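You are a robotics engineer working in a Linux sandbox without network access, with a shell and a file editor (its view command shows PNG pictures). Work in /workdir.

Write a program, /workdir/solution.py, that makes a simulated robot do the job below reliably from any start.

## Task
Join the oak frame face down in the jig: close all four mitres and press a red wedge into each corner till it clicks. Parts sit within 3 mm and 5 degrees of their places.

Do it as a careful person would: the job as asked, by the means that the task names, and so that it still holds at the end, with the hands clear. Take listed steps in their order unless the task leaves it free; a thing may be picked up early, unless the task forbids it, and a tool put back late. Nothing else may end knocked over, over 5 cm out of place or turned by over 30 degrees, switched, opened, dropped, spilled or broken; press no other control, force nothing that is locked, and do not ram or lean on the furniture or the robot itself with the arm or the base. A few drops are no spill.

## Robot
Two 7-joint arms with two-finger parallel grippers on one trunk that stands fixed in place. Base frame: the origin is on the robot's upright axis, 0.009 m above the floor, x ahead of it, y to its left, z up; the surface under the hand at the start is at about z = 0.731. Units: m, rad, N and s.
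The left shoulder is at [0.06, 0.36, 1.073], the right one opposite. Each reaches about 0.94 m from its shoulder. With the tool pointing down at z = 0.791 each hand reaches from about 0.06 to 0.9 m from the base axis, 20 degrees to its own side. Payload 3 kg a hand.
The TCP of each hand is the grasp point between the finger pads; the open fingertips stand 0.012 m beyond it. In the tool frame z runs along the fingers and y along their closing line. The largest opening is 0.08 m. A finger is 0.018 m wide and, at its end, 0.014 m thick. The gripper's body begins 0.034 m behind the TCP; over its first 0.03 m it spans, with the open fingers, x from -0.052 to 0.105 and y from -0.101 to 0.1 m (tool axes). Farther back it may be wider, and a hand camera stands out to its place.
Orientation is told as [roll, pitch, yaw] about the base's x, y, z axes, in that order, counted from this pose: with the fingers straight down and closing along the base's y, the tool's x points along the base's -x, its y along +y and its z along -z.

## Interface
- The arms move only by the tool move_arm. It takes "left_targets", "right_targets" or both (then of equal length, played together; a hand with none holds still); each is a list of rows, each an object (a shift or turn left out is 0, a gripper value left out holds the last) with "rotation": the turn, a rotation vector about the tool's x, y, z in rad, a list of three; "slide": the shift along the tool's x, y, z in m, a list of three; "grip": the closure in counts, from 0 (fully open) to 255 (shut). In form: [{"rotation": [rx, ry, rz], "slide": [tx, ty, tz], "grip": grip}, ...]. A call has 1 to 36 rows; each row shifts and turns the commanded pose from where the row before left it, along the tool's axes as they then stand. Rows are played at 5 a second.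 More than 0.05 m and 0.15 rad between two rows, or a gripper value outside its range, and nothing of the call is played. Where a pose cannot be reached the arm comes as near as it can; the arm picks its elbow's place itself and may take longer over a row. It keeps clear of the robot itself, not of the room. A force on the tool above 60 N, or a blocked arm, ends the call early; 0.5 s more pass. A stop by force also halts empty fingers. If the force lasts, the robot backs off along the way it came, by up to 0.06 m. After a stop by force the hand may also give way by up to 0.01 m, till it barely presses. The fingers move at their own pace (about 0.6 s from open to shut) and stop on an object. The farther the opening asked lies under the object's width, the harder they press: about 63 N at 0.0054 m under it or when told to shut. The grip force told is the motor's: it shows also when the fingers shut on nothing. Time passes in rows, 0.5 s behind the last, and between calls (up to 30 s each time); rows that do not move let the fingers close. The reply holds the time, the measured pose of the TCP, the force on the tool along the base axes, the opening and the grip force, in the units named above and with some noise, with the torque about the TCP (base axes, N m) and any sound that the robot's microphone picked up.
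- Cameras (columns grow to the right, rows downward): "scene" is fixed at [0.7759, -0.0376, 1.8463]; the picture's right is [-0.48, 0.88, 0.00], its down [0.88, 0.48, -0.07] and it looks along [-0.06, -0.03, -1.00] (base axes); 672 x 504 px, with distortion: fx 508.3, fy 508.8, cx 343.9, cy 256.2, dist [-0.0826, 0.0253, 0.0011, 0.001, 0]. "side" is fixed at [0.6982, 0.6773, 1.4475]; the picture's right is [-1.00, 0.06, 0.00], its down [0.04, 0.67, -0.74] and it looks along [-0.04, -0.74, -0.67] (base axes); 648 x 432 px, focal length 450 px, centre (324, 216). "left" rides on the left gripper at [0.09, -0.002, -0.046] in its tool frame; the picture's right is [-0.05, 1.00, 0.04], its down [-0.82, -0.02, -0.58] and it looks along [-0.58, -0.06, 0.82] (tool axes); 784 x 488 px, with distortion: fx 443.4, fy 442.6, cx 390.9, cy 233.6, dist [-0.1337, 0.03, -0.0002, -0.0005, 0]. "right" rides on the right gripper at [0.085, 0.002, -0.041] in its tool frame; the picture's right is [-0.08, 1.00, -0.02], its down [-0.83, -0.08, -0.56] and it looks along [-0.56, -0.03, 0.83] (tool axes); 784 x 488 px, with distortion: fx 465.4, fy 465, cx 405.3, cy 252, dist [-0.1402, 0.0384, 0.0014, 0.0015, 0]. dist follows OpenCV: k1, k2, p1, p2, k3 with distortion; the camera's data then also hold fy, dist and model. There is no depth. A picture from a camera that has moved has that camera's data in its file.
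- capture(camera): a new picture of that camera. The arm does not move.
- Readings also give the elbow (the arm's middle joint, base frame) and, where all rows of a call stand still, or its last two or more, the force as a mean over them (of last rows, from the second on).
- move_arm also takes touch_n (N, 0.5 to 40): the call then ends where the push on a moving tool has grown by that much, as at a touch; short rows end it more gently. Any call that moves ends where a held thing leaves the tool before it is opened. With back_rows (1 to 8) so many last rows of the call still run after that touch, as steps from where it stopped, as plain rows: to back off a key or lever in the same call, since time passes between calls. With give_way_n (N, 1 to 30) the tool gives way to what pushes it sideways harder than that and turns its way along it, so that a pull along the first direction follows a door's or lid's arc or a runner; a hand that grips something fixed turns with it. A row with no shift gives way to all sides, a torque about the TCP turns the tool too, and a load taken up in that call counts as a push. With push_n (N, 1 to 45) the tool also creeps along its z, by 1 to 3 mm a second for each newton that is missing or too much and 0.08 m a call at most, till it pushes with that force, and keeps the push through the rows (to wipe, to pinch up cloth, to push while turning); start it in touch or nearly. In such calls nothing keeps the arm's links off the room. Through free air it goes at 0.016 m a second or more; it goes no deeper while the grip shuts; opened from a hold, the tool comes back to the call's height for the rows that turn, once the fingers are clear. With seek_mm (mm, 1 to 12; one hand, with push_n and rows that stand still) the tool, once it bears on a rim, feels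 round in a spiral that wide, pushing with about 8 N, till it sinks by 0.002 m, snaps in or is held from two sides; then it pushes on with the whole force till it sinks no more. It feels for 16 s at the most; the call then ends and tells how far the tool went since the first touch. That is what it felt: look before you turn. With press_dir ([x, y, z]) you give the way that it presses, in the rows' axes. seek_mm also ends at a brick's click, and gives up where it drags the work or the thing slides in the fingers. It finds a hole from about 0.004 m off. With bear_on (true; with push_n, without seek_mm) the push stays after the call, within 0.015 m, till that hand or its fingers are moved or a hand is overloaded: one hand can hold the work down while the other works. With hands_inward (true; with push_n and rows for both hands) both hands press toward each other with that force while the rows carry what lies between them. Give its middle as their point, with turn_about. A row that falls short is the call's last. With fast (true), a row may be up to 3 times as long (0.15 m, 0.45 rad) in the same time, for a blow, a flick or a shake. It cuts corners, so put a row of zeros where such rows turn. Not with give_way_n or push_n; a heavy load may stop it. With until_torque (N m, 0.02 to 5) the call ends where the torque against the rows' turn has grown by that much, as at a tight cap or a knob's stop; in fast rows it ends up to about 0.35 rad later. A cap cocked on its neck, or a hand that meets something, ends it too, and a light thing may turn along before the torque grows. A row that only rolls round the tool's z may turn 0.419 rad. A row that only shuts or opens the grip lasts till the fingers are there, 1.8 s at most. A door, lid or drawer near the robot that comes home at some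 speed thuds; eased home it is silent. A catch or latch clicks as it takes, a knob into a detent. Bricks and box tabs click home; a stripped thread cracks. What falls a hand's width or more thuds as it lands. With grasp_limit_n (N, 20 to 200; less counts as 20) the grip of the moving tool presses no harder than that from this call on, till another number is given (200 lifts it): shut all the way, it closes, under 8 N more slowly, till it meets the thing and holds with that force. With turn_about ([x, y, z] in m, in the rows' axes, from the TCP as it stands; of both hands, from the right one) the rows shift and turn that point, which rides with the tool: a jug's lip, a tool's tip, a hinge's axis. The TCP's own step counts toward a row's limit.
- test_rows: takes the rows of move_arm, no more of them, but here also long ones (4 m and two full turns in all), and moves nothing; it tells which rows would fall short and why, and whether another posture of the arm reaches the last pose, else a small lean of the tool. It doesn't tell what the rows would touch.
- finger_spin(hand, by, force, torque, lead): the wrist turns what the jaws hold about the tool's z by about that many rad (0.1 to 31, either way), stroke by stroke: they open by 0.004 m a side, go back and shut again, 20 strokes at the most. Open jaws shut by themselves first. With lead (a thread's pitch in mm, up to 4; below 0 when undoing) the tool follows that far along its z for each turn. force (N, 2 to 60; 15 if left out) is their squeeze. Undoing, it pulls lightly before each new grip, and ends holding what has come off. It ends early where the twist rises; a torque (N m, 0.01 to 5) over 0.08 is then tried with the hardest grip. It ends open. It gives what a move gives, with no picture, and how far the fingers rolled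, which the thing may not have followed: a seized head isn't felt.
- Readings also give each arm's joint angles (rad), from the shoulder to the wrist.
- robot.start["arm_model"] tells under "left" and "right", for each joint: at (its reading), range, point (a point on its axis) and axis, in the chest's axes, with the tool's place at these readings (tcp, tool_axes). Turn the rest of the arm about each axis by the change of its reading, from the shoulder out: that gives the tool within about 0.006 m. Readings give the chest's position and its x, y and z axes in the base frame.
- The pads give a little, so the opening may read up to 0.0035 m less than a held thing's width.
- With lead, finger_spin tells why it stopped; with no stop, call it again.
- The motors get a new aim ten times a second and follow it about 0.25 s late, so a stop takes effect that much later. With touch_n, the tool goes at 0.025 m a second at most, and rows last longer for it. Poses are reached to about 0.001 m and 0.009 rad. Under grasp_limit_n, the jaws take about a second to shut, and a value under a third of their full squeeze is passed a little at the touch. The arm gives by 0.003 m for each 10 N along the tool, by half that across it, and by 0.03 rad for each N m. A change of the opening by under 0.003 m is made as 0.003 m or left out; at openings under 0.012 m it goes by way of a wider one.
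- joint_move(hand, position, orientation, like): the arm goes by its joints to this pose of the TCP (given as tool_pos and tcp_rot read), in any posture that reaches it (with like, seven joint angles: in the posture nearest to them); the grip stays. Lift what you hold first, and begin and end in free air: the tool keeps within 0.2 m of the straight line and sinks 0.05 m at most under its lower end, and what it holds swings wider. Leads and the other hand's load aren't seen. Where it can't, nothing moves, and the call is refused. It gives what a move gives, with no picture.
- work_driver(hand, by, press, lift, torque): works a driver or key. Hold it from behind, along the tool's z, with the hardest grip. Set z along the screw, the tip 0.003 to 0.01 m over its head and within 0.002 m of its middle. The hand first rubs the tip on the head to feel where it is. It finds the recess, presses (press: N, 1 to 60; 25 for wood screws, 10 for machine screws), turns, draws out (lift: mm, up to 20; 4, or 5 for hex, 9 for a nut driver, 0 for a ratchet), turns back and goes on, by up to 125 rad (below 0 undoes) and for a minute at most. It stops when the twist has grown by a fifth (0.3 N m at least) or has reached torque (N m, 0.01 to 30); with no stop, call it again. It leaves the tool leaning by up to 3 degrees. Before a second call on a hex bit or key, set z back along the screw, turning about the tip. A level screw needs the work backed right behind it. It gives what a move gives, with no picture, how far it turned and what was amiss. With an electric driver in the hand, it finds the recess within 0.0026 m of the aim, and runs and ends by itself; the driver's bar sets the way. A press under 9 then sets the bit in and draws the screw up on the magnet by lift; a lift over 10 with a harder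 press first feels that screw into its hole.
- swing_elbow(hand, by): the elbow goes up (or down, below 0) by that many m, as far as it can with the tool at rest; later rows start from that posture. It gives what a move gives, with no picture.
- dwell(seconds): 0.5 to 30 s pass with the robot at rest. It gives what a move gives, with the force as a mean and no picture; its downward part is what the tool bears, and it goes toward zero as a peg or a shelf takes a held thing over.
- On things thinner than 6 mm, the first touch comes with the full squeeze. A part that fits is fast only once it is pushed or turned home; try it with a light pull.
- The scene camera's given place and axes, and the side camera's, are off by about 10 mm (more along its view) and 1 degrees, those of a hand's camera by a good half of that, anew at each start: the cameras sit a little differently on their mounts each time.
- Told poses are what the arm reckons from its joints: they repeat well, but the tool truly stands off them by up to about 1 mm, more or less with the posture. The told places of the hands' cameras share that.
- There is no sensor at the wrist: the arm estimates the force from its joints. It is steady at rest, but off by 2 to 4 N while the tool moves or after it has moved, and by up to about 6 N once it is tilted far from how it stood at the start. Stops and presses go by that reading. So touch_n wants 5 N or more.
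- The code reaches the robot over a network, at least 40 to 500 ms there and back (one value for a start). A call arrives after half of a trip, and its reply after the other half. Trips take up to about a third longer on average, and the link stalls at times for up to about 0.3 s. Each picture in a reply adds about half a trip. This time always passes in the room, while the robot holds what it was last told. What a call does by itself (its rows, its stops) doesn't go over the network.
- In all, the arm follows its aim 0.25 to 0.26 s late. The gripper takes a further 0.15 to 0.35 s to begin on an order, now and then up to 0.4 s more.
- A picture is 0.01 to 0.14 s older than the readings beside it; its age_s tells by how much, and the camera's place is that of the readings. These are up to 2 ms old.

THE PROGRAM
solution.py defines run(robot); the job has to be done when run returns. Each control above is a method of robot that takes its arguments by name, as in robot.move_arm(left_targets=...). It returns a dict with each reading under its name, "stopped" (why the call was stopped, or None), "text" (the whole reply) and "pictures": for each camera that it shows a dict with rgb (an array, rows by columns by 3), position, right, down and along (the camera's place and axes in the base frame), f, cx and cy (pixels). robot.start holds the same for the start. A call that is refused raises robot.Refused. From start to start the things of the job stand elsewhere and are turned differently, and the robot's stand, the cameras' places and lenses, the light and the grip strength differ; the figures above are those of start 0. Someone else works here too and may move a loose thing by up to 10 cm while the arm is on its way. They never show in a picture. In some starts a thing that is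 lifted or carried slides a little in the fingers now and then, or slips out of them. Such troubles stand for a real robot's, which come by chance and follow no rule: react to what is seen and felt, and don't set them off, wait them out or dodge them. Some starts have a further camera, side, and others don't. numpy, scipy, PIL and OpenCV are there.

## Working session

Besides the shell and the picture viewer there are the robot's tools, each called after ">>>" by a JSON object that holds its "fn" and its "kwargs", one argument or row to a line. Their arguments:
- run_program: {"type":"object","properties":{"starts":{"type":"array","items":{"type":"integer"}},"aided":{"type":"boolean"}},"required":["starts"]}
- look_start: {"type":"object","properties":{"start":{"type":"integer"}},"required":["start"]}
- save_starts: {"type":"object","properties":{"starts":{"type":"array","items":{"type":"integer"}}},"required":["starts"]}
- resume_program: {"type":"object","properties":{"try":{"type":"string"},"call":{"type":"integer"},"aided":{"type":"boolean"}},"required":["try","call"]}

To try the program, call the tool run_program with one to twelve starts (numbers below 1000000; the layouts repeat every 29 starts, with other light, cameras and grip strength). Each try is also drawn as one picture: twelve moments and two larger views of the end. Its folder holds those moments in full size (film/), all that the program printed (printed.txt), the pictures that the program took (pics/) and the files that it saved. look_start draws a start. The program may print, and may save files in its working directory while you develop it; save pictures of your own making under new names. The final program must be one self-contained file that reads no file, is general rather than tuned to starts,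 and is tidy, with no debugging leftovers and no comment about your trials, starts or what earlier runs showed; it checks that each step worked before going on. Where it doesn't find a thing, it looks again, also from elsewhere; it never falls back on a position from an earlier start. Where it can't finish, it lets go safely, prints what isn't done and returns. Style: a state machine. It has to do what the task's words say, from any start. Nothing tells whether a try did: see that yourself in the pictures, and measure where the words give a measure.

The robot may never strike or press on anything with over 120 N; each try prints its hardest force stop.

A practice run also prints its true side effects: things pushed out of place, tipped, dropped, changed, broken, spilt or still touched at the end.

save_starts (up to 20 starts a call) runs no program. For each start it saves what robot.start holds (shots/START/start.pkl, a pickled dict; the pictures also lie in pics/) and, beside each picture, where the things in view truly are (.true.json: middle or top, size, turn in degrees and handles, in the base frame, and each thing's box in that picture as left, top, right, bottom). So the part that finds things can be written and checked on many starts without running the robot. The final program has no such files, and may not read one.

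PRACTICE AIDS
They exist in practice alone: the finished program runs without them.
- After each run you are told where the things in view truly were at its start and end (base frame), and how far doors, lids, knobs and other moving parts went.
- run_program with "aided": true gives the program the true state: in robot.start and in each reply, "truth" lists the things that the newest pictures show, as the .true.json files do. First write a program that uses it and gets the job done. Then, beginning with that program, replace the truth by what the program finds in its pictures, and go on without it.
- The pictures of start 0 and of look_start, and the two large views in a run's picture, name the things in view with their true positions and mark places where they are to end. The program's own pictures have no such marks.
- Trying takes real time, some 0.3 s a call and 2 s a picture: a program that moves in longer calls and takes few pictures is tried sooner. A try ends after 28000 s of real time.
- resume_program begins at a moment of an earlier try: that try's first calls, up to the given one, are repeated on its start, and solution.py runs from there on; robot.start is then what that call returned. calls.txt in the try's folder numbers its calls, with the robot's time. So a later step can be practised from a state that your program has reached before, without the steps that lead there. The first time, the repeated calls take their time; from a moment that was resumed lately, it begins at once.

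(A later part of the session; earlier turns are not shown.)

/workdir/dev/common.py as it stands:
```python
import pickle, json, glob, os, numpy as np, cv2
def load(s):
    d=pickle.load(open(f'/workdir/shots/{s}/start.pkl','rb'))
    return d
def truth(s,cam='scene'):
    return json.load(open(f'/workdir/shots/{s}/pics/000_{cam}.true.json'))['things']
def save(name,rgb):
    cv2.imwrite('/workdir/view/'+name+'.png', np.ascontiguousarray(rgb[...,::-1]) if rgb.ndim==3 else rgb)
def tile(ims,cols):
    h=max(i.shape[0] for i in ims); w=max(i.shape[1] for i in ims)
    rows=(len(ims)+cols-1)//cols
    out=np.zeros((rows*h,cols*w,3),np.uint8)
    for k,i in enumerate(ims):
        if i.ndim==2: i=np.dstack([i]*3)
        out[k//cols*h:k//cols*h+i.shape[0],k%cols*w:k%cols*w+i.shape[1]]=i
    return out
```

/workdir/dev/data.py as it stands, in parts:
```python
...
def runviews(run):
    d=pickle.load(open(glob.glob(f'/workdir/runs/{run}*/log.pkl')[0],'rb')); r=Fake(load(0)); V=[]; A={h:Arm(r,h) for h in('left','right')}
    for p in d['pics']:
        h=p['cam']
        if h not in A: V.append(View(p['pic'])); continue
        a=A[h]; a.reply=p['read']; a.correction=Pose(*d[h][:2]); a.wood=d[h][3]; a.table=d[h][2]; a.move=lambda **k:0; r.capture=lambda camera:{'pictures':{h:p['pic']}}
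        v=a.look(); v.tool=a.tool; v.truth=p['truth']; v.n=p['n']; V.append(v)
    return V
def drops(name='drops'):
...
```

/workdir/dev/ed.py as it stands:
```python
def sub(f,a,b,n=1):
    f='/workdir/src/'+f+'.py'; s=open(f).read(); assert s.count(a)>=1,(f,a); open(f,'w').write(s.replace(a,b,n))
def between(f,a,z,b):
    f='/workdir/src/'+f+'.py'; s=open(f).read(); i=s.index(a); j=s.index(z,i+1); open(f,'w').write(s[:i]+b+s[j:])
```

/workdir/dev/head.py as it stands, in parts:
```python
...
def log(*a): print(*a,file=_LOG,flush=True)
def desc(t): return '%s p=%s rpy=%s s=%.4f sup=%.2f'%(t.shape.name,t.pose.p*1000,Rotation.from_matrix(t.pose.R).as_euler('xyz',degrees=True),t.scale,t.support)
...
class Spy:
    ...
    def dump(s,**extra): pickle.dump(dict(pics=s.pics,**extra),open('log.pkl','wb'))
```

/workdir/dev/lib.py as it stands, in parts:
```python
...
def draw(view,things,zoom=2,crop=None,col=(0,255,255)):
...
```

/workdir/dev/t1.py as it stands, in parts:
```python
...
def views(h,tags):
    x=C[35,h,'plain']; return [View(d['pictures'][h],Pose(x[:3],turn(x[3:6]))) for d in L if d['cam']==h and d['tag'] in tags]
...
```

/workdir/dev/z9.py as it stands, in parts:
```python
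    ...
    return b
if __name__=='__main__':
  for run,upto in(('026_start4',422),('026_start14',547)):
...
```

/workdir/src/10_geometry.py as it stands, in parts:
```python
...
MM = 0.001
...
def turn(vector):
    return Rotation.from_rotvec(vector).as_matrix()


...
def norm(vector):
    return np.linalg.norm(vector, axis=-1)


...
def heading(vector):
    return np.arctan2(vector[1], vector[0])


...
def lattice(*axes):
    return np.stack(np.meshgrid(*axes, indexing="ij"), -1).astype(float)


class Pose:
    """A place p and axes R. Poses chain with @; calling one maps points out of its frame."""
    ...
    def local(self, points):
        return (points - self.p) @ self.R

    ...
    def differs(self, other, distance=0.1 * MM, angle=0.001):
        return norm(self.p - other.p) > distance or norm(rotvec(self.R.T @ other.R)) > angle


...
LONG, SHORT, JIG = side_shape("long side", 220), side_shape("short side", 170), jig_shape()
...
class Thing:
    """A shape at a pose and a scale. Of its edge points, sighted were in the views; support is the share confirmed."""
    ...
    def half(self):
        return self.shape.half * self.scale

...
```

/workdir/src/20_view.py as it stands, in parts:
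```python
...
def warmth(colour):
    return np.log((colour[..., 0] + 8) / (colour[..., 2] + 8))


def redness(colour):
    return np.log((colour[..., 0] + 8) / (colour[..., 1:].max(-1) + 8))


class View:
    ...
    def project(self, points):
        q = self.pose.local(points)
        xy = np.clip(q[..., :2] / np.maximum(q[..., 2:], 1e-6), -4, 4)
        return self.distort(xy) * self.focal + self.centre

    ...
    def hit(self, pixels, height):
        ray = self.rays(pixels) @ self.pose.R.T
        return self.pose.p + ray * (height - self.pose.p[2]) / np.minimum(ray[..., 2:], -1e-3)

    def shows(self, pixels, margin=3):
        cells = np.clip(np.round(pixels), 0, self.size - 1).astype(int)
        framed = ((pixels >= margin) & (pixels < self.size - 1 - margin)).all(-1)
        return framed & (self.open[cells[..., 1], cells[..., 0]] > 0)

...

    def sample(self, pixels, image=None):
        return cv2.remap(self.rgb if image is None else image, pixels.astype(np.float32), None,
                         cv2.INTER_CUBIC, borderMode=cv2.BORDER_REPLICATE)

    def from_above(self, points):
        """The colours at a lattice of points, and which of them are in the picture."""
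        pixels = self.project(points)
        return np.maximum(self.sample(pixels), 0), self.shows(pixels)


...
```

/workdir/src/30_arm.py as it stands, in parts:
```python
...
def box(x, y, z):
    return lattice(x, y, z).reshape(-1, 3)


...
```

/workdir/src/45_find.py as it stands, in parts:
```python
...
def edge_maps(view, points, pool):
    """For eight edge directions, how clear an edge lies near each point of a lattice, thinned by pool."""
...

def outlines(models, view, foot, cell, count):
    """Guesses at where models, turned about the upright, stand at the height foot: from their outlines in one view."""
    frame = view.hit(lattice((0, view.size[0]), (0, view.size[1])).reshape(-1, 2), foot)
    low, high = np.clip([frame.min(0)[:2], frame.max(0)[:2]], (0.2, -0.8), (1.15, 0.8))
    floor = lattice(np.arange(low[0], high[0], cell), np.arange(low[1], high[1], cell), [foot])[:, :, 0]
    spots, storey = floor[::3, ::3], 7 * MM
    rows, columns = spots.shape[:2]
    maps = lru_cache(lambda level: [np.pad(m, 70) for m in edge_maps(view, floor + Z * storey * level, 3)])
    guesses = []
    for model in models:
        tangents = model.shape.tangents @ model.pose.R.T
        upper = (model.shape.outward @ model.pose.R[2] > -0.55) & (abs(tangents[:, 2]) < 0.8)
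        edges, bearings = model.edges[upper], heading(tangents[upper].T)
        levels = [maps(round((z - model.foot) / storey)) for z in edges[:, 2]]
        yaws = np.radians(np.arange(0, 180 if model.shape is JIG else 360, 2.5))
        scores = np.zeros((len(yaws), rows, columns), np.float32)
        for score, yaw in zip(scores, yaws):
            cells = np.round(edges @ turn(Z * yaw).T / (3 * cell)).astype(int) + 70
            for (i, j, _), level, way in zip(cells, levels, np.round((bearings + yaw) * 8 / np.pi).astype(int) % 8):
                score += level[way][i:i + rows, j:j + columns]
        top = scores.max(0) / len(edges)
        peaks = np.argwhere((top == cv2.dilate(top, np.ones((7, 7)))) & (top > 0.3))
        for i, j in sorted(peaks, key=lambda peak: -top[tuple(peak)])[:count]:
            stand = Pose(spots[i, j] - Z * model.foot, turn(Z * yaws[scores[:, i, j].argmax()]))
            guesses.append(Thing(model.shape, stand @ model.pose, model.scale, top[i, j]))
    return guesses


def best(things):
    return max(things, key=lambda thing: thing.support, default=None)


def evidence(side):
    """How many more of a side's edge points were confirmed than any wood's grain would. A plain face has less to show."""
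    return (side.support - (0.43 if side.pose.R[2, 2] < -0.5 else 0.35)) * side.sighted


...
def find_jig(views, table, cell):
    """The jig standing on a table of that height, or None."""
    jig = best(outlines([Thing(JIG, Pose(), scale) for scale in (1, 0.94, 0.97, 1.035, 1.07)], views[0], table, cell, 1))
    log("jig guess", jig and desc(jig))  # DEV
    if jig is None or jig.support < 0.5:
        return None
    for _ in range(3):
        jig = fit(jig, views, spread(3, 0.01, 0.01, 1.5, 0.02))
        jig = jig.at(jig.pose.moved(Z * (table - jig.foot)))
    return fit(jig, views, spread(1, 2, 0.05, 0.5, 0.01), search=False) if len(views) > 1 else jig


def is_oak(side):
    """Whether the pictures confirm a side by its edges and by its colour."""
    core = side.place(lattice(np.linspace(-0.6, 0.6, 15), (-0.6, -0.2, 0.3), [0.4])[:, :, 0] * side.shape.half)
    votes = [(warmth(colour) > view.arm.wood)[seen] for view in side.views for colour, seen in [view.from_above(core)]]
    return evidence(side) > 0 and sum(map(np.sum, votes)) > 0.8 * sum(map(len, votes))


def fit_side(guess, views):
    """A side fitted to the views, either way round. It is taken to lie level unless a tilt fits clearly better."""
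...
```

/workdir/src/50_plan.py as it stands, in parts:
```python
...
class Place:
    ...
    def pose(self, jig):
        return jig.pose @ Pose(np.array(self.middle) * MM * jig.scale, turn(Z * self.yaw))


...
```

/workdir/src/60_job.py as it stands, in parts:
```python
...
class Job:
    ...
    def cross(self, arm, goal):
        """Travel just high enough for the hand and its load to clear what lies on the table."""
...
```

```bash
cd /workdir/dev && export OMP_NUM_THREADS=1 OPENBLAS_NUM_THREADS=1; mkdir -p ../bak/src_027 && cp ../src/*.py ../bak/src_027/; python - <<'EOF'
from ed import *
sub('20_view','''def redness(colour):''','''def brownness(colour):
    return warmth(colour) + np.log((colour[..., 0] + 8) / (colour[..., 1] + 8))


def redness(colour):''')
sub('45_find','''def outlines(models,''','''def oak_map(view, points):
    """How much browner than their surroundings the points of a lattice are, from 0 to about 1."""
    colour, seen = view.from_above(points)
    brown, wooden = cv2.blur(brownness(colour), (3, 3)), seen & (warmth(colour) > view.arm.wood)
    oak = np.clip((brown - np.percentile(brown[wooden | ~wooden.any()], 35)) / 0.15 + 0.2, 0, 1) * seen
    return cv2.morphologyEx(oak.astype(np.float32), cv2.MORPH_TOPHAT, cv2.getStructuringElement(cv2.MORPH_ELLIPSE, (31, 31)))


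def outlines(models,''')
sub('45_find','''    guesses = []
    for model in models:
''','''    oak = np.pad(oak_map(view, spots + Z * 0.015) if models[0].shape is not JIG else np.zeros((rows, columns)), 70)
    guesses = []
    for model in models:
        spine = np.outer(np.linspace(-0.8, 0.8, 12), X * model.half)
''')
sub('45_find','''                score += level[way][i:i + rows, j:j + columns]
        top = scores.max(0) / len(edges)
''','''                score += level[way][i:i + rows, j:j + columns]
            cells = np.round(spine @ turn(Z * yaw).T / (3 * cell)).astype(int) + 70
            score[:] = score / len(edges) + 0.4 * np.mean([oak[i:i + rows, j:j + columns] for i, j, _ in cells], 0)
        top = scores.max(0)
''')
sub('45_find','''def evidence(side):''','''def contrast(side, view):
    """How much of a side's outline, its ends above all, has browner wood within than without: from 0 to 1."""
    pixels = view.project(side.corners)
    zoom = view.focal[0] / norm(view.pose.p - side.pose.p)
    distance = cv2.distanceTransform(cv2.fillConvexPoly(np.ones_like(view.open), cv2.convexHull(pixels.astype(np.int32)), 0), cv2.DIST_L2, 3)
    within, without = (distance == 0) & (view.open > 0), (abs(distance / zoom - 6 * MM) < 3 * MM) & (view.open > 0)
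    if within.sum() < 100:
        return 0
    brown = brownness(cv2.blur(view.rgb, (5, 5)))
    steps = np.clip((np.percentile(brown[within], 30) - brown[without]) / 0.06, 0, 1)
    offsets = view.hit(np.argwhere(without)[:, ::-1], side.pose.p[2]) - side.pose.p
    along, across = offsets @ side.pose.R[:, 0], offsets @ np.cross(Z, side.pose.R[:, 0])
    sectors = np.where(abs(along) > side.half[0] - 0.02, 2 * np.sign(along), np.sign(across))
    return np.mean([steps[sectors == sector].mean() if (sectors == sector).sum() > 20 else 0.5 for sector in (-2, -1, 1, 2)])


def evidence(side):''')
EOF
cat > g6.py <<'EOF'
# dump all candidates with features
from data import *
import sys
from multiprocessing import Pool
def cands(vs,lift,sc,T):
    table=vs[0].arm.table
    models = [Thing(shape, Pose(R=turn(X * roll)), sc) for shape in (LONG, SHORT) for roll in (0, np.pi / 2)]
    G=[]; out=[]
    for v in vs:
        for m in models:
            for rank,g in enumerate(outlines([m],v,table+lift,MM,4)):
                if all(g.shape is not o.shape or g.pose.differs(o.pose, 8 * MM, 0.06) for o in G):
                    G.append(g); s=fit_side(g,vs)
                    if evidence(s)<-25: continue
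                    out.append(dict(rank=rank,g=g.support,name=s.shape.name,p=s.pose.p,R=s.pose.R,sup=s.support,n=s.sighted,ev=evidence(s),oak=is_oak(replace(s,support=1)),c=[contrast(s,v) for v in vs],shown=np.mean([v.shows(v.project(s.edges)) for v in vs]),foot=s.foot-table))
    return dict(c=out,T=T,sc=sc)
def one(k):
    t,sc,V=D[k]; T=[u for v in V for u in v.truth if 'oak' in u['name']]
    return t,cands(V[:1],.007,sc,T),cands(V[1:],np.clip(t['centre'][2]-.014-V[0].arm.table,0,.025),sc,T)
if __name__=='__main__':
    cv2.setNumThreads(1)
    if sys.argv[1]=='extra':
        A=runviews('x_a'); B=runviews('x_b'); t=[u for u in A[0].truth if u['tilt']==180][0]
        u=dict(name='short oak side',centre=[.745,.032,.755],yaw=167,tilt=180)
        D=[(t,1.03,[A[i] for i in p]) for p in((0,2,3),(1,6,7),(10,12,13))]+[(u,.985,[B[i] for i in p]) for p in((0,2,3),(4,7,8))]
    else: D=drops(sys.argv[1])[::int(sys.argv[2])]
    with Pool(2) as P: pickle.dump(P.map(one,range(len(D)),1),open('g6_%s.pkl'%sys.argv[1],'wb'))
EOF
time python g6.py extra; time python g6.py drops 1
```

```text
Still running in the background as job /tmp/bash_jobs.1000/b2d340c173b4 (pid 8291).
real	1m38.518s
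user	2m35.939s
sys	0m3.136s
```

```bash
cd /workdir/dev && cat > g7.py <<'EOF'
from lib import *
import sys
def label(c,T):
    best='ghost'
    for t in T:
        e=c['p']-t['centre']; tilt=np.degrees(np.arccos(np.clip(c['R'][2,2],-1,1))); dy=(np.degrees(heading(c['R'][:,0]))-t['yaw']+180)%360-180
        if norm(e)<.0045 and abs(tilt-t['tilt'])<6 and abs(dy)<3 and c['name'][0]==t['name'][0]: return 'true'
        if norm(e[:2])<.05 and abs((dy+90)%180-90)<8: best='wrong'
    return best
if __name__=='__main__':
  for name in sys.argv[1:]:
    D=pickle.load(open('g6_%s.pkl'%name,'rb'))
    for k,(t,A,B) in enumerate(D):
        row=[]
        for S in (A,B):
            C=[dict(c,l=label(c,S['T']+[t])) for c in S['c'] if c['oak'] and c['shown']>.7]
            f=lambda L:'%3d %.2f g%.2f r%d'%(lambda c:(c['ev'],np.mean(c['c']),c['g'],c['rank']))(max(L,key=lambda c:round((c['ev']+50*np.sum(c['c']))/8)+c['g'])) if L else '-'.center(17)
            near=[c for c in C if norm((c['p']-t['centre'])[:2])<.05]
            row+=[f([c for c in near if c['l']=='true']),f([c for c in near if c['l']=='wrong']),f([c for c in C if c['l']=='ghost'])+' |']
        print('%2d %3d'%(k,t['tilt']),*row,sep=' |')
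EOF
python g7.py extra; python - <<'EOF'
from lib import *
D=pickle.load(open('g6_extra.pkl','rb'))
for t,A,B in D[3:]:
  for c in A['c']+B['c']:
    if norm(c['p']-t['centre'])<.05: print(c['name'],c['p']*1000,Rotation.from_matrix(c['R']).as_euler('xyz',degrees=True),round(c['ev']),np.array(c['c']),round(c['g'],2))
EOF
```

```text
 0 180 |        -         |        -         | 19 0.49 g0.65 r2 | | 22 1.00 g0.73 r0 | -3 0.96 g0.68 r0 |        -         |
 1 180 |        -         |        -         | 41 0.60 g0.59 r3 | | 26 1.00 g0.75 r0 | 22 0.96 g0.71 r1 |        -         |
 2 180 |        -         | 20 0.94 g0.75 r0 |        -         | | -2 1.00 g0.66 r0 |-17 0.94 g0.62 r1 |        -         |
 3 180 |        -         |        -         | 72 1.00 g1.12 r1 | |        -         | 36 1.00 g0.82 r2 |111 0.88 g1.13 r0 |
 4 180 |        -         |        -         | 78 1.00 g1.15 r1 | |        -         |        -         |112 1.00 g1.15 r0 |
short side [752.99  43.06 752.77] [  0.     0.   -13.52] 36 [1. 1.] 0.82
long side [725.28  26.81 764.42] [-11.93   1.24  -1.14] -6 [0.47 0.53] 0.74
long side [708.38  18.94 729.15] [-155.84   -0.19  178.91] -11 [0.42 0.49] 0.71
long side [728.82  20.79 760.86] [101.67   1.32 179.1 ] 9 [0.46 0.46] 0.78
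long side [759.26  73.51 765.41] [104.97   0.54  -6.57] 32 [0.5  0.53] 0.72
short side [746.67  12.83 745.83] [-161.78    3.3   -13.86] -13 [0.24 0.24] 0.81
short side [747.42  14.48 761.57] [ 90.     0.   -13.95] 5 [0.26 0.25] 0.9
short side [751.84  15.34 750.69] [-141.7    -2.35  167.56] -22 [0.29 0.29] 0.94
short side [744.67  23.95 738.97] [107.26   5.86 -12.24] 37 [0.3  0.42] 0.92
long side [727.3   26.05 745.6 ] [107.6    0.03 -14.06] -15 [0.26 0.32] 0.71
```

```bash
cd /workdir/dev && export OMP_NUM_THREADS=1 OPENBLAS_NUM_THREADS=1; python g7.py drops; cat > g8.py <<'EOF'
from data import *
ims=[]
for run,idx in(('x_a',[0,1]),('x_b',[0,4])):
    V=runviews(run); sc={'x_a':1.03,'x_b':.985}[run]
    for i in idx:
        v=V[i]; table=v.arm.table
        models = [Thing(shape, Pose(R=turn(X * roll)), sc) for shape in (LONG, SHORT) for roll in (0,)]
        G=outlines(models,v,table+.007,MM,4); print([round(float(g.support),2) for g in G])
        ims.append(draw(v,G,1))
save('p',tile(ims,2))
EOF
python g8.py
```

```text
 0   0 |        -         |        -         | 27 0.53 g0.67 r2 | | 94 1.00 g1.00 r0 | 33 1.00 g0.72 r3 | 25 0.61 g0.75 r2 |
 1   0 | 64 1.00 g1.26 r0 | 52 0.79 g1.01 r0 | 42 0.44 g0.84 r3 | |153 1.00 g1.22 r0 | 80 0.95 g0.89 r1 | -8 0.49 g0.67 r3 |
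 2   0 | 66 0.99 g1.02 r1 | 52 0.85 g0.99 r1 |        -         | | 85 1.00 g1.07 r0 | 31 0.88 g0.95 r0 | 24 0.49 g0.82 r3 |
 3  90 | 74 1.00 g1.04 r0 | 26 1.00 g0.78 r2 | -5 0.48 g0.80 r1 | |134 1.00 g1.02 r0 | 29 0.97 g0.77 r2 |  1 0.48 g0.74 r3 |
 4   0 | 49 1.00 g1.08 r0 | 43 0.80 g0.94 r2 |        -         | |100 0.96 g1.10 r0 | 30 0.89 g0.87 r0 | 11 0.44 g0.61 r3 |
 5   0 |        -         |        -         | 39 0.47 g0.85 r2 | |106 0.99 g0.90 r1 | 67 0.85 g0.85 r0 |-19 0.43 g0.58 r3 |
 6  90 | 60 1.00 g0.78 r3 | 35 0.92 g0.70 r3 | 33 0.47 g0.79 r2 | |105 1.00 g0.97 r0 | 39 0.90 g0.96 r0 |-23 0.45 g0.63 r1 |
 7   9 | 57 0.68 g0.98 r0 | 45 0.46 g0.82 r1 | 48 0.45 g0.78 r2 | |107 0.68 g1.01 r0 | 46 0.68 g0.73 r2 |        -         |
 8   0 | 65 0.98 g0.98 r0 | 44 0.64 g0.95 r0 | 24 0.47 g0.79 r3 | | 98 0.91 g1.00 r0 | -2 0.38 g0.66 r3 |        -         |
 9   0 | 63 0.92 g1.06 r0 | 49 0.78 g1.02 r0 |        -         | | 89 0.94 g1.08 r0 | 45 0.80 g0.96 r0 |        -         |
10   0 | 50 0.78 g1.08 r0 | 33 0.64 g0.96 r0 |        -         | |116 0.84 g1.12 r0 | 52 0.71 g0.97 r1 |-10 0.63 g0.75 r2 |
11  11 |        -         | 59 0.99 g1.09 r0 | 30 0.24 g0.87 r0 | | 66 1.00 g1.08 r0 | 21 0.94 g0.85 r1 |-10 0.55 g0.65 r3 |
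12  27 | 61 1.00 g0.96 r2 | 25 1.00 g0.82 r1 |  0 0.70 g0.89 r2 | |101 1.00 g1.03 r0 | 34 0.98 g0.85 r1 |        -         |
13  28 | 64 0.99 g1.19 r0 | 36 0.83 g1.08 r1 |        -         | |102 0.96 g1.13 r0 | 37 0.81 g1.06 r0 | -5 0.55 g0.98 r0 |
14   4 | 57 1.00 g1.16 r0 | 42 0.84 g1.04 r0 | 15 0.71 g0.92 r1 | |104 1.00 g1.18 r0 | 64 0.87 g1.07 r0 |-19 0.51 g0.75 r2 |
15   0 | 91 1.00 g1.09 r0 | 58 0.85 g0.93 r0 | 24 0.43 g0.70 r3 | | 90 1.00 g1.06 r0 | 25 0.89 g0.90 r1 |-11 0.58 g0.78 r2 |
16   0 | 83 1.00 g1.06 r0 | 49 0.86 g0.98 r0 | 23 0.38 g0.57 r2 | |143 1.00 g0.96 r0 |102 0.85 g0.87 r0 | -4 0.43 g0.56 r3 |
17 170 |        -         | 39 1.00 g0.88 r1 | 12 0.87 g0.83 r3 | | 53 1.00 g0.90 r0 |-10 0.96 g0.74 r0 |        -         |
18   0 | 82 0.99 g1.07 r0 | 64 0.87 g1.00 r0 | 26 0.54 g0.59 r1 | |122 0.85 g1.10 r0 | 62 0.70 g0.99 r0 |-24 0.46 g0.70 r3 |
19  90 | 73 0.97 g1.05 r0 | 28 0.89 g0.84 r1 |        -         | |107 0.93 g1.08 r0 | 49 0.53 g0.87 r1 | 49 0.51 g0.83 r3 |
20  92 |        -         | 13 0.82 g0.89 r3 |  2 0.51 g0.90 r3 | |        -         | 32 0.77 g0.93 r0 | 14 0.46 g0.89 r3 |
21 180 |        -         |        -         | 24 0.47 g0.66 r3 | |106 1.00 g0.94 r0 | 33 1.00 g0.71 r0 | 23 0.48 g0.78 r0 |
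22  11 | 86 0.99 g1.10 r0 | 46 1.00 g0.81 r0 | -7 0.47 g0.69 r3 | |145 0.97 g1.09 r0 | 65 0.99 g0.84 r0 |        -         |
23 180 | 48 1.00 g0.87 r0 | 31 0.93 g0.79 r2 | 47 0.52 g0.75 r3 | | 54 1.00 g0.75 r1 | 23 0.86 g0.73 r0 |        -         |
24 180 | 34 1.00 g0.77 r3 | 33 0.71 g0.81 r1 | -4 0.78 g0.81 r0 | | 41 1.00 g0.78 r0 | 17 0.96 g0.75 r0 |-15 0.44 g0.53 r2 |
25  16 |        -         | 72 1.00 g0.93 r0 | 47 0.89 g0.94 r1 | |134 1.00 g0.94 r0 | 76 0.88 g0.86 r0 |  2 0.64 g0.66 r3 |
26   0 | 90 1.00 g1.28 r0 | 67 1.00 g0.95 r1 |        -         | |        -         | 94 1.00 g1.28 r0 | 26 0.80 g0.84 r3 |
27 178 | 37 1.00 g0.97 r0 | 29 1.00 g0.87 r0 |-24 0.57 g0.73 r3 | | 60 1.00 g0.97 r0 | 25 1.00 g0.80 r0 |        -         |
28   0 | 54 1.00 g1.16 r0 | 34 0.83 g0.96 r3 |        -         | | 45 0.99 g1.17 r0 | 50 0.88 g0.99 r2 |        -         |
29  90 | 75 1.00 g1.06 r0 | 24 1.00 g0.84 r0 |        -         | |126 1.00 g1.13 r0 | 28 1.00 g0.85 r1 |        -         |
30 180 | 61 0.67 g1.06 r0 | 52 0.56 g0.96 r0 |        -         | |121 0.71 g0.99 r0 | 78 0.49 g0.91 r1 | 35 0.67 g0.90 r1 |
[0.76, 0.74, 0.68, 0.67, 0.96, 0.95, 0.61, 0.6]
[1.08, 0.58, 0.57, 0.56, 1.0, 0.83, 0.66, 0.65]
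[1.17, 1.12, 0.89, 0.87, 0.99, 0.99, 0.99, 0.98]
[1.15, 1.15, 0.87, 0.85, 1.03, 0.99, 0.98, 0.96]
```

View /workdir/view/p.png

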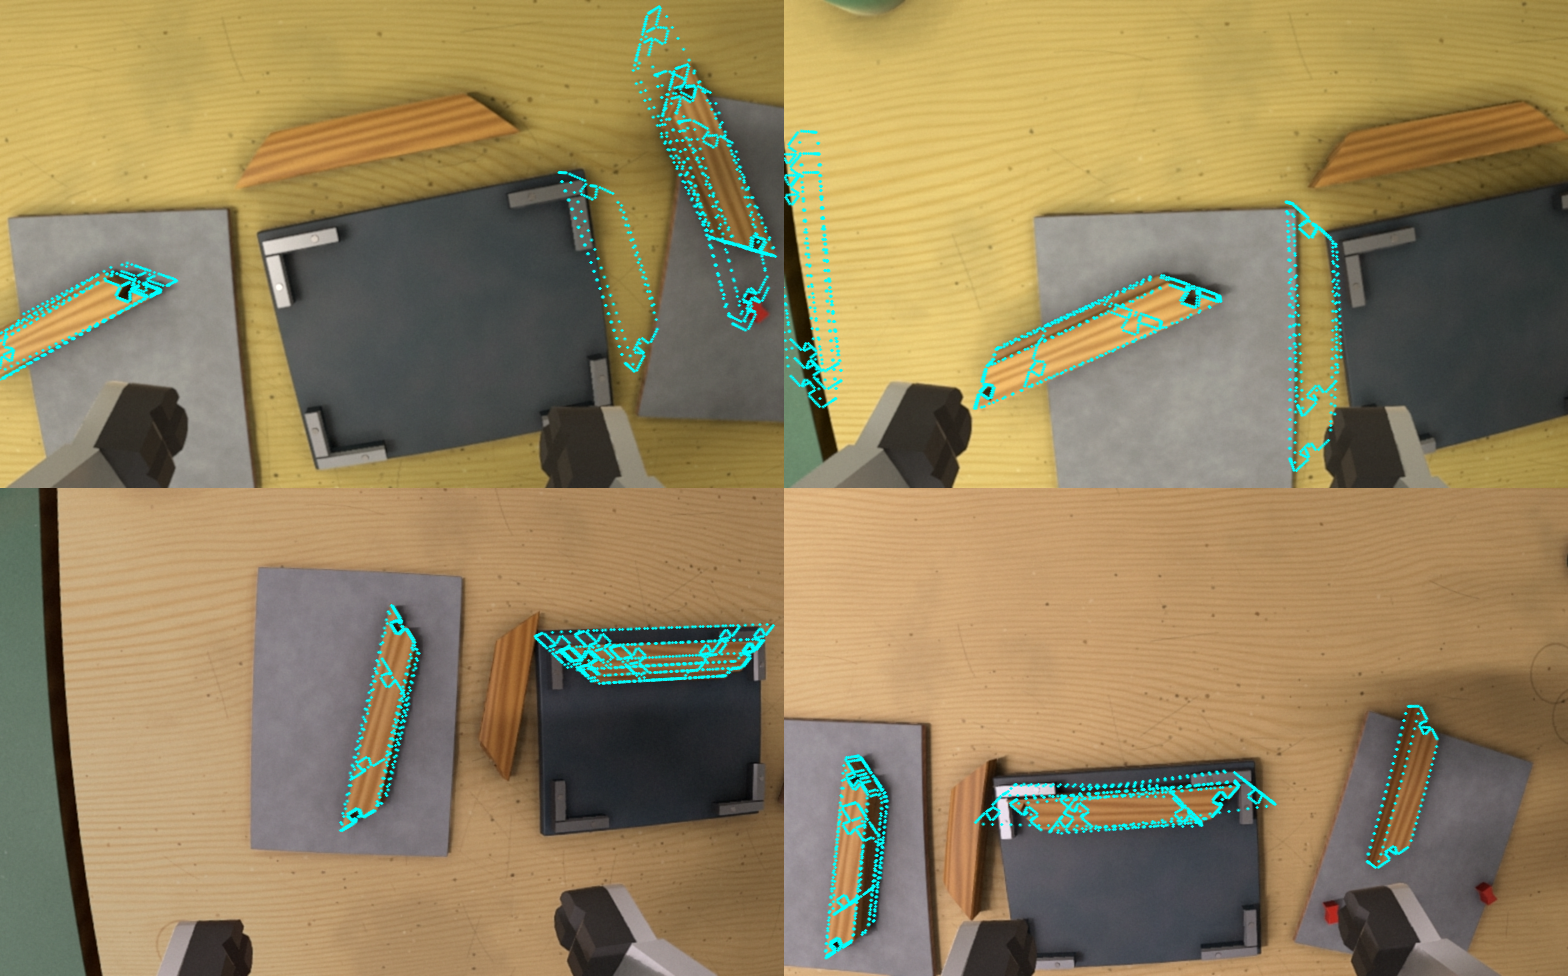

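```bash
cd /workdir/dev && export OMP_NUM_THREADS=1 OPENBLAS_NUM_THREADS=1; python - <<'EOF'
from ed import *
between('45_find','def oak_map(','def best(','''def outlines(models, view, site, reach, yaws, cell):
    """For each model, where on the plane of a site, within a reach and at which of the yaws, its outline fits best."""
    view, storey, pitch = view.within(site), 7 * MM, 3 * cell
    border = int(max(norm(model.half) for model in models) / pitch) + 1
    rows, columns = (2 * np.array(reach) / pitch).astype(int) + 1
    floor = lattice(*[np.arange(-3 * border, 3 * (count + border)) * cell for count in (rows, columns)], [0])[:, :, 0]
    maps = lru_cache(lambda level: edge_maps(view, floor - (*reach, -storey * level), 3))
    for model in models:
        tangents = model.shape.tangents @ model.pose.R.T
        upper = (model.shape.outward @ model.pose.R[2] > -0.55) & (abs(tangents[:, 2]) < 0.8)
        edges, bearings = model.edges[upper], heading(tangents[upper].T)
        levels = [maps(round((z - model.foot) / storey)) for z in edges[:, 2]]
        scores = np.zeros((len(yaws), rows, columns), np.float32)
        for score, yaw in zip(scores, yaws):
            cells = np.round(edges @ turn(Z * yaw).T / pitch).astype(int) + border
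            for (i, j, _), level, way in zip(cells, levels, np.round((bearings + yaw) * 8 / np.pi).astype(int) % 8):
                score += level[way][i:i + rows, j:j + columns]
        k, i, j = np.unravel_index(scores.argmax(), scores.shape)
        stand = Pose(np.array([i, j, 0]) * pitch - (*reach, model.foot), turn(Z * yaws[k]))
        yield Thing(model.shape, site @ stand @ model.pose, model.scale, scores.max() / len(edges))


''')
sub('45_find','''    jig = best(outlines([Thing(JIG, Pose(), scale) for scale in (1, 0.94, 0.97, 1.035, 1.07)], views[0], table, cell, 1))
    log("jig guess", jig and desc(jig))  # DEV
    if jig is None or jig.support < 0.5:''','''    models = [Thing(JIG, Pose(), scale) for scale in (1, 0.94, 0.97, 1.035, 1.07)]
    jig = best(outlines(models, views[0], Pose([0.65, 0, table]), (0.3, 0.5), np.radians(np.arange(0, 180, 2.5)), cell))
    log("jig guess", desc(jig))  # DEV
    if jig.support < 0.5:''')
sub('45_find','def is_oak(side):','''def oak_bars(view, height, known):
    """Poses along the bars in a view that are browner than their surroundings, but for known things; the clearest first."""
    points = lattice(np.arange(0.2, 1.15, 4 * MM), np.arange(-0.8, 0.8, 4 * MM), [height])[:, :, 0]
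    pixels, smooth = view.project(points), cv2.blur(view.rgb, (5, 5))
    colour, seen = np.maximum(view.sample(pixels, smooth), 0), view.shows(pixels)
    wooden = seen & (warmth(colour) > view.arm.wood)
    if not wooden.any():
        return
    oak = np.clip((brownness(colour) - np.percentile(brownness(colour[wooden]), 35)) / 0.15 + 0.3, 0, 1.3) * seen
    oak = cv2.morphologyEx(oak, cv2.MORPH_TOPHAT, cv2.getStructuringElement(cv2.MORPH_ELLIPSE, (23, 23)))
    for thing in known:
        oak[view.sample(pixels, view.distance_from(thing.corners)) < 3] = 0
    offsets = lattice(*[np.arange(-27, 28) * 4 * MM] * 2, [0])[:, :, 0]
    turns = turn(np.outer(np.radians(np.arange(0, 180, 3)), Z))
    bars = [np.exp(-((offsets @ R / (0.085, 0.014, 1)) ** 4).sum(-1)) for R in turns]
    for _ in range(5):
        scores = np.array([cv2.filter2D(oak, -1, bar / bar.sum()) for bar in bars])
        if scores.max() < 0.3:
            return
        k, i, j = np.unravel_index(scores.argmax(), scores.shape)
        pose = Pose(points[i, j], turns[k])
        pose.score = scores.max()  # DEV
        oak[(abs(pose.local(points)) < (0.115, 0.022, 1)).all(-1)] = 0
        yield pose


def is_oak(side):''')
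sub('20_view','''    def sample(self,''','''    def distance_from(self, points):
        """For each pixel, how many pixels it lies outside of a convex body."""
        outside = cv2.fillConvexPoly(np.ones_like(self.open), cv2.convexHull(self.project(points).astype(np.int32)), 0)
        return cv2.distanceTransform(outside, cv2.DIST_L2, 3)

    def sample(self,''')
sub('45_find','''    pixels = view.project(side.corners)
    zoom = view.focal[0] / norm(view.pose.p - side.pose.p)
    distance = cv2.distanceTransform(cv2.fillConvexPoly(np.ones_like(view.open), cv2.convexHull(pixels.astype(np.int32)), 0), cv2.DIST_L2, 3)
    within, without = (distance == 0) & (view.open > 0), (abs(distance / zoom - 6 * MM) < 3 * MM) & (view.open > 0)
''','''    distance = view.distance_from(side.corners) * norm(view.pose.p - side.pose.p) / view.focal[0]
    within, without = (distance == 0) & (view.open > 0), (abs(distance - 5 * MM) < 3 * MM) & (view.open > 0)
''')
EOF
cat >> data.py <<'EOF'
def extra():
    A=runviews('x_a'); B=runviews('x_b'); t=[u for u in A[0].truth if u['tilt']==180][0]
    u=dict(name='short oak side',centre=[.753,.043,.753],yaw=166.5,tilt=180)
    for v in B: v.truth=[u,dict(name='long oak side',centre=[.733,.162,.763],yaw=163,tilt=0),dict(name='long oak side',centre=[.773,-.121,.767],yaw=89,tilt=0)]
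    return [(t,1.03,[A[i] for i in p]) for p in((0,2,3),(1,6,7),(10,12,13))]+[(u,.985,[B[i] for i in p]) for p in((0,2,3),(4,7,8))]
def samples(name): return extra() if name=='extra' else drops(name)
EOF
cat > g9.py <<'EOF'
from data import *
import sys
for name in sys.argv[1:]:
  out=[]; F=[]
  for k,(t,sc,V) in enumerate(samples(name)):
    v=V[0]; t0=time.time(); B=list(oak_bars(v,v.arm.table+.018,[])); T=[u for w in V for u in w.truth if 'oak' in u['name']]
    def off(b,u): return np.r_[b.local(np.array(u['centre']))[:2]*1000,(np.degrees(heading(b.R[:,0]))-u['yaw']+90)%180-90]
    hit=[b for b in B if (abs(off(b,t))<(50,20,12)).all()]
    F+=[b.score for b in B if not any((abs(off(b,u))<(80,20,15)).all() for u in T)]
    out.append(np.r_[off(hit[0],t),hit[0].score] if hit else [np.nan]*4)
    if not hit or (abs(out[-1][:3])>(25,8,5)).any() or hit[0].score<.5: print(k,t['tilt'],out[-1],v.project(np.array(t['centre'])).round())
  print(name,len(out),'false',len(F),np.percentile(F,[25,50,75,100]),'%.2fs'%(time.time()-t0))
EOF
python g9.py extra drops normal
```

```text
1 180 [nan, nan, nan, nan] [655. 140.]
3 180 [nan, nan, nan, nan] [503. 205.]
4 180 [ 9.04 -4.03 -7.5   1.05] [182. 349.]
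extra 5 false 13 [0.58 0.73 0.97 1.21] 1.42s
2 0 [19.34 -7.06 -6.    1.25] [355. 253.]
7 9 [ 5.75 16.85  4.    0.86] [411. 226.]
10 0 [ 9.46 -8.52 -1.    1.09] [429. 230.]
20 92 [nan, nan, nan, nan] [355. 284.]
27 178 [ 3.67 -2.12 -7.    1.18] [403. 226.]
drops 31 false 57 [0.52 0.74 0.91 1.27] 1.41s
18 0 [nan, nan, nan, nan] [526. 471.]
29 0 [-40.97   1.66   4.     1.05] [504. 454.]
48 0 [-9.85 10.15  8.    1.17] [493. 453.]
57 0 [-30.66   1.06   2.     1.22] [332. 245.]
67 0 [37.94  2.41 -5.    0.87] [260. 373.]
normal 72 false 181 [0.4  0.55 0.75 1.3 ] 1.41s
```

```bash
cd /workdir/dev && export OMP_NUM_THREADS=1 OPENBLAS_NUM_THREADS=1; cat > g10.py <<'EOF'
from data import *
ims=[]
for name,ks in(('extra',[1,3]),('drops',[20,7,2,27]),('normal',[57,67,5])):
  D=samples(name)
  for k in ks:
    v=D[k][2][0]; b=brownness(cv2.blur(v.rgb,(5,5))); im=np.dstack([np.clip(60+(b-np.percentile(b[warmth(v.rgb)>v.arm.wood],35))*700,0,255).astype(np.uint8)]*3)
    for B in oak_bars(v,v.arm.table+.018,[]):
        p=v.project(B(np.outer((-.085,.085),X))).astype(int); cv2.line(im,tuple(p[0]),tuple(p[1]),(255,0,0),3); cv2.putText(im,'%.2f'%B.score,tuple(p.mean(0).astype(int)),0,.9,(0,200,0),2)
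    ims.append(cv2.resize(im,None,fx=.6,fy=.6,interpolation=cv2.INTER_AREA))
save('p',tile(ims,3))
EOF
python g10.py
```

```text
(no output)
```

View /workdir/view/p.png

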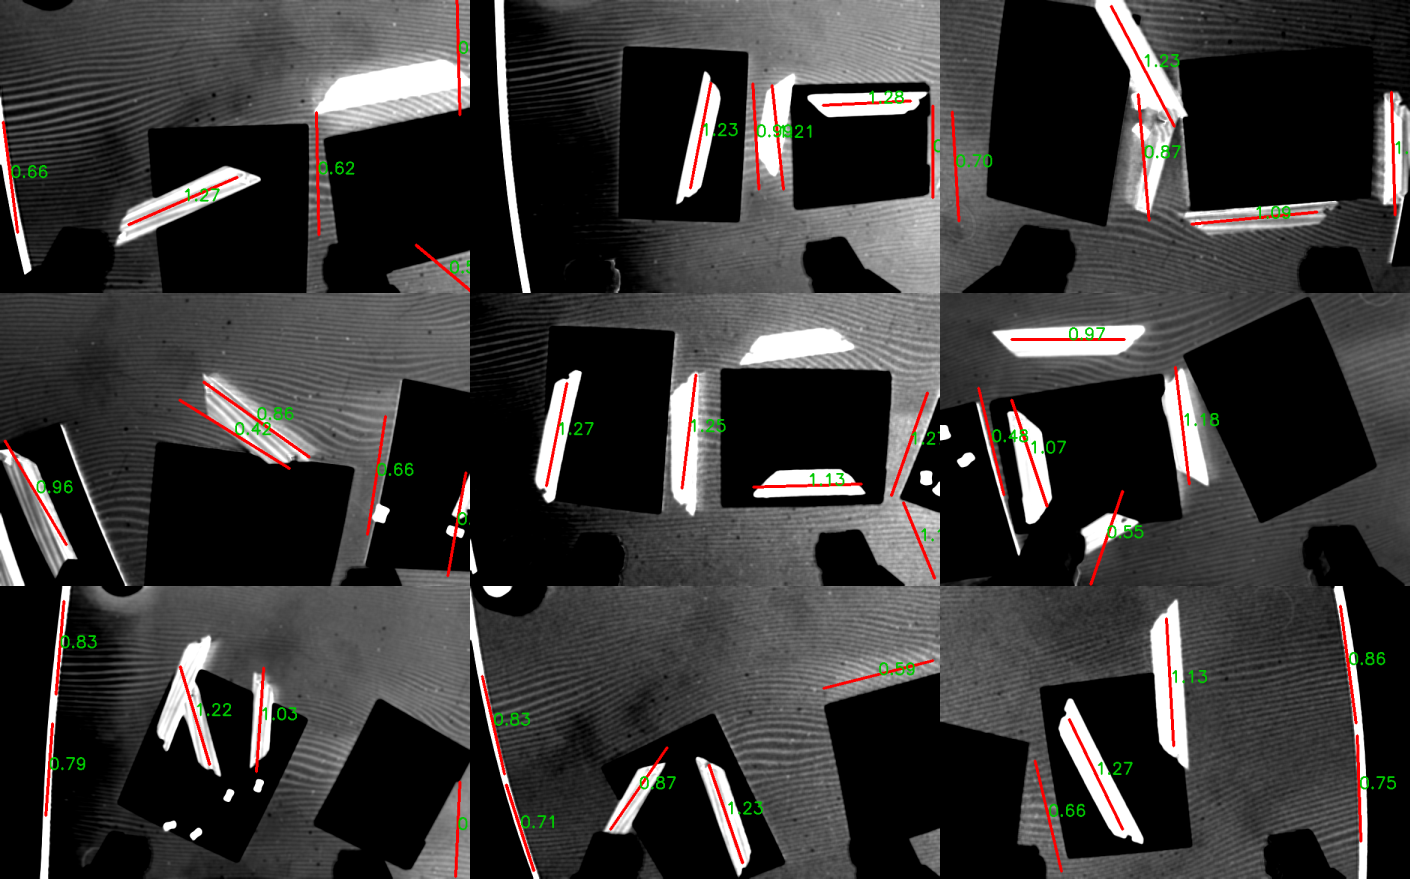

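```bash
cd /workdir/dev && export OMP_NUM_THREADS=1 OPENBLAS_NUM_THREADS=1; python - <<'EOF'
from ed import *
between('45_find','def oak_bars(','def is_oak(','''def bar_scores(brown):
    """In a map with 5 mm cells: how clearly a bar along the first axis is browner than its flanks and its ends."""
    patch, strip = cv2.blur(brown, (3, 5)), cv2.blur(brown, (3, 31))
    within = np.min([np.roll(patch, shift, 0) for shift in (-10, -5, 0, 5, 10)], 0)
    steps = np.maximum(0, [[within - np.roll(strip, 6 * way, 1), within - np.roll(patch, 25 * way, 0)] for way in (1, -1)])
    (left, front), (right, back) = steps / (steps + 0.1)
    return np.sqrt(left * right) * (front + 0.2) * (back + 0.2)


def oak_bars(view, height, known):
    """Poses along the oak-coloured bars in a view, apart from known things; the clearest first."""
    brown = brownness(cv2.blur(view.rgb, (5, 5)))
    offsets = lattice(*[np.arange(-0.45, 0.45, 5 * MM)] * 2, [0])[:, :, 0]
    frames = [Pose(view.hit(view.centre, height), turn(Z * yaw)) for yaw in np.radians(np.arange(0, 180, 4))]
    pixels = np.array([view.project(frame(offsets)) for frame in frames], np.float32)
    seen, bodies = view.shows(pixels, 20), [thing.corners for thing in known]
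    for _ in range(4):
        for body in bodies:
            brown[view.distance_from(body) < 3] = np.median(brown)
        scores = seen * [bar_scores(view.sample(grid, brown)) for grid in pixels]
        if scores.max() < 0.05:
            return
        k, i, j = np.unravel_index(scores.argmax(), scores.shape)
        bar = frames[k] @ Pose(offsets[i, j])
        bar.score = scores.max()  # DEV
        bodies = [bar(box((-0.1, 0.1), (-0.018, 0.018), [0]))]
        yield bar


''')
EOF
sed -i 's/score<.5/score<.25/' g9.py; python g9.py extra drops normal; python g10.py
```

```text
0 180 [nan, nan, nan, nan] [371. 137.]
1 180 [nan, nan, nan, nan] [655. 140.]
2 180 [nan, nan, nan, nan] [275. 286.]
3 180 [nan, nan, nan, nan] [503. 205.]
4 180 [nan, nan, nan, nan] [182. 349.]
extra 5 false 11 [0.96 1.   1.03 1.08] 0.32s
0 0 [nan, nan, nan, nan] [388. 198.]
1 0 [-8.19  3.94 10.    1.1 ] [385. 233.]
2 0 [nan, nan, nan, nan] [355. 253.]
3 90 [nan, nan, nan, nan] [315. 248.]
4 0 [nan, nan, nan, nan] [342. 261.]
5 0 [nan, nan, nan, nan] [391. 269.]
7 9 [nan, nan, nan, nan] [411. 226.]
8 0 [nan, nan, nan, nan] [401. 308.]
9 0 [nan, nan, nan, nan] [401. 243.]
10 0 [nan, nan, nan, nan] [429. 230.]
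11 11 [-9.21 -8.44 -5.    1.06] [392. 250.]
12 27 [-25.2    1.75   8.     1.01] [402. 253.]
13 28 [nan, nan, nan, nan] [359. 227.]
14 4 [nan, nan, nan, nan] [360. 255.]
15 0 [nan, nan, nan, nan] [360. 191.]
16 0 [nan, nan, nan, nan] [419. 185.]
17 170 [-29.5   -0.66  -7.     0.89] [276. 250.]
18 0 [nan, nan, nan, nan] [399. 227.]
19 90 [nan, nan, nan, nan] [355. 258.]
20 92 [nan, nan, nan, nan] [355. 284.]
21 180 [ 7.53 -0.73  6.    0.92] [308. 212.]
22 11 [ 2.91 -3.37 -8.    1.06] [376. 228.]
23 180 [28.99  5.15 -5.    0.96] [358. 276.]
25 16 [-10.11  -5.55   9.     0.92] [391. 268.]
26 0 [-31.52  -3.33  -9.     0.99] [418. 271.]
27 178 [ 9.34 -8.8   0.    0.94] [403. 226.]
30 180 [nan, nan, nan, nan] [339. 266.]
drops 31 false 53 [0.87 0.92 0.95 1.06] 0.35s
0 0 [nan, nan, nan, nan] [393. 257.]
6 0 [nan, nan, nan, nan] [358. 192.]
7 0 [16.74  3.11 -9.    1.02] [413. 321.]
8 0 [nan, nan, nan, nan] [319. 306.]
9 0 [nan, nan, nan, nan] [455. 249.]
10 0 [nan, nan, nan, nan] [456. 398.]
11 0 [nan, nan, nan, nan] [282. 240.]
15 0 [15.83 -1.39 11.    0.9 ] [307. 154.]
16 0 [-7.97 -7.09 -6.    0.97] [512. 233.]
18 0 [nan, nan, nan, nan] [526. 471.]
20 0 [ 14.46   5.74 -11.     0.91] [359. 359.]
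22 0 [nan, nan, nan, nan] [406. 351.]
23 0 [29.66 -6.22 -5.    0.93] [273. 164.]
24 0 [-15.02  -0.38  -7.     0.77] [390. 278.]
25 0 [21.81  3.31 -6.    1.13] [525. 308.]
27 0 [-7.46 -5.93 -6.    0.95] [380. 204.]
28 0 [-11.15  -7.78  -6.     0.97] [481. 206.]
29 0 [-26.1    6.74   9.     1.08] [504. 454.]
30 0 [15.25 -2.37 -7.    1.08] [374. 298.]
32 0 [-24.18   6.59   8.     1.09] [334. 260.]
33 0 [nan, nan, nan, nan] [391.  79.]
34 0 [-21.52  -2.43  10.     1.  ] [363. 326.]
38 0 [14.83 -1.7  -8.    1.01] [441. 351.]
39 0 [nan, nan, nan, nan] [475. 126.]
40 0 [nan, nan, nan, nan] [373. 234.]
41 0 [ 0.33  2.83 -6.    0.8 ] [486. 162.]
43 0 [nan, nan, nan, nan] [391. 344.]
45 0 [-14.86   1.92 -11.     0.99] [312. 357.]
46 0 [-18.59   4.38  -6.     1.  ] [303. 195.]
48 0 [-25.86  10.13   6.     0.94] [493. 453.]
51 0 [nan, nan, nan, nan] [342. 396.]
53 0 [nan, nan, nan, nan] [405. 358.]
55 0 [33.43 -5.23 -5.    0.99] [478. 372.]
57 0 [nan, nan, nan, nan] [332. 245.]
58 0 [26.98 -2.28 11.    0.93] [337. 297.]
59 0 [-25.59  -0.71  -7.     0.97] [460. 227.]
61 0 [nan, nan, nan, nan] [395. 337.]
64 0 [-9.49  3.78 -8.    1.11] [296. 233.]
65 0 [nan, nan, nan, nan] [422.  95.]
67 0 [22.74 -1.67 -6.    1.04] [260. 373.]
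69 0 [nan, nan, nan, nan] [429. 207.]
71 9 [nan, nan, nan, nan] [521. 281.]
normal 72 false 92 [0.79 0.91 0.96 1.14] 0.32s
```

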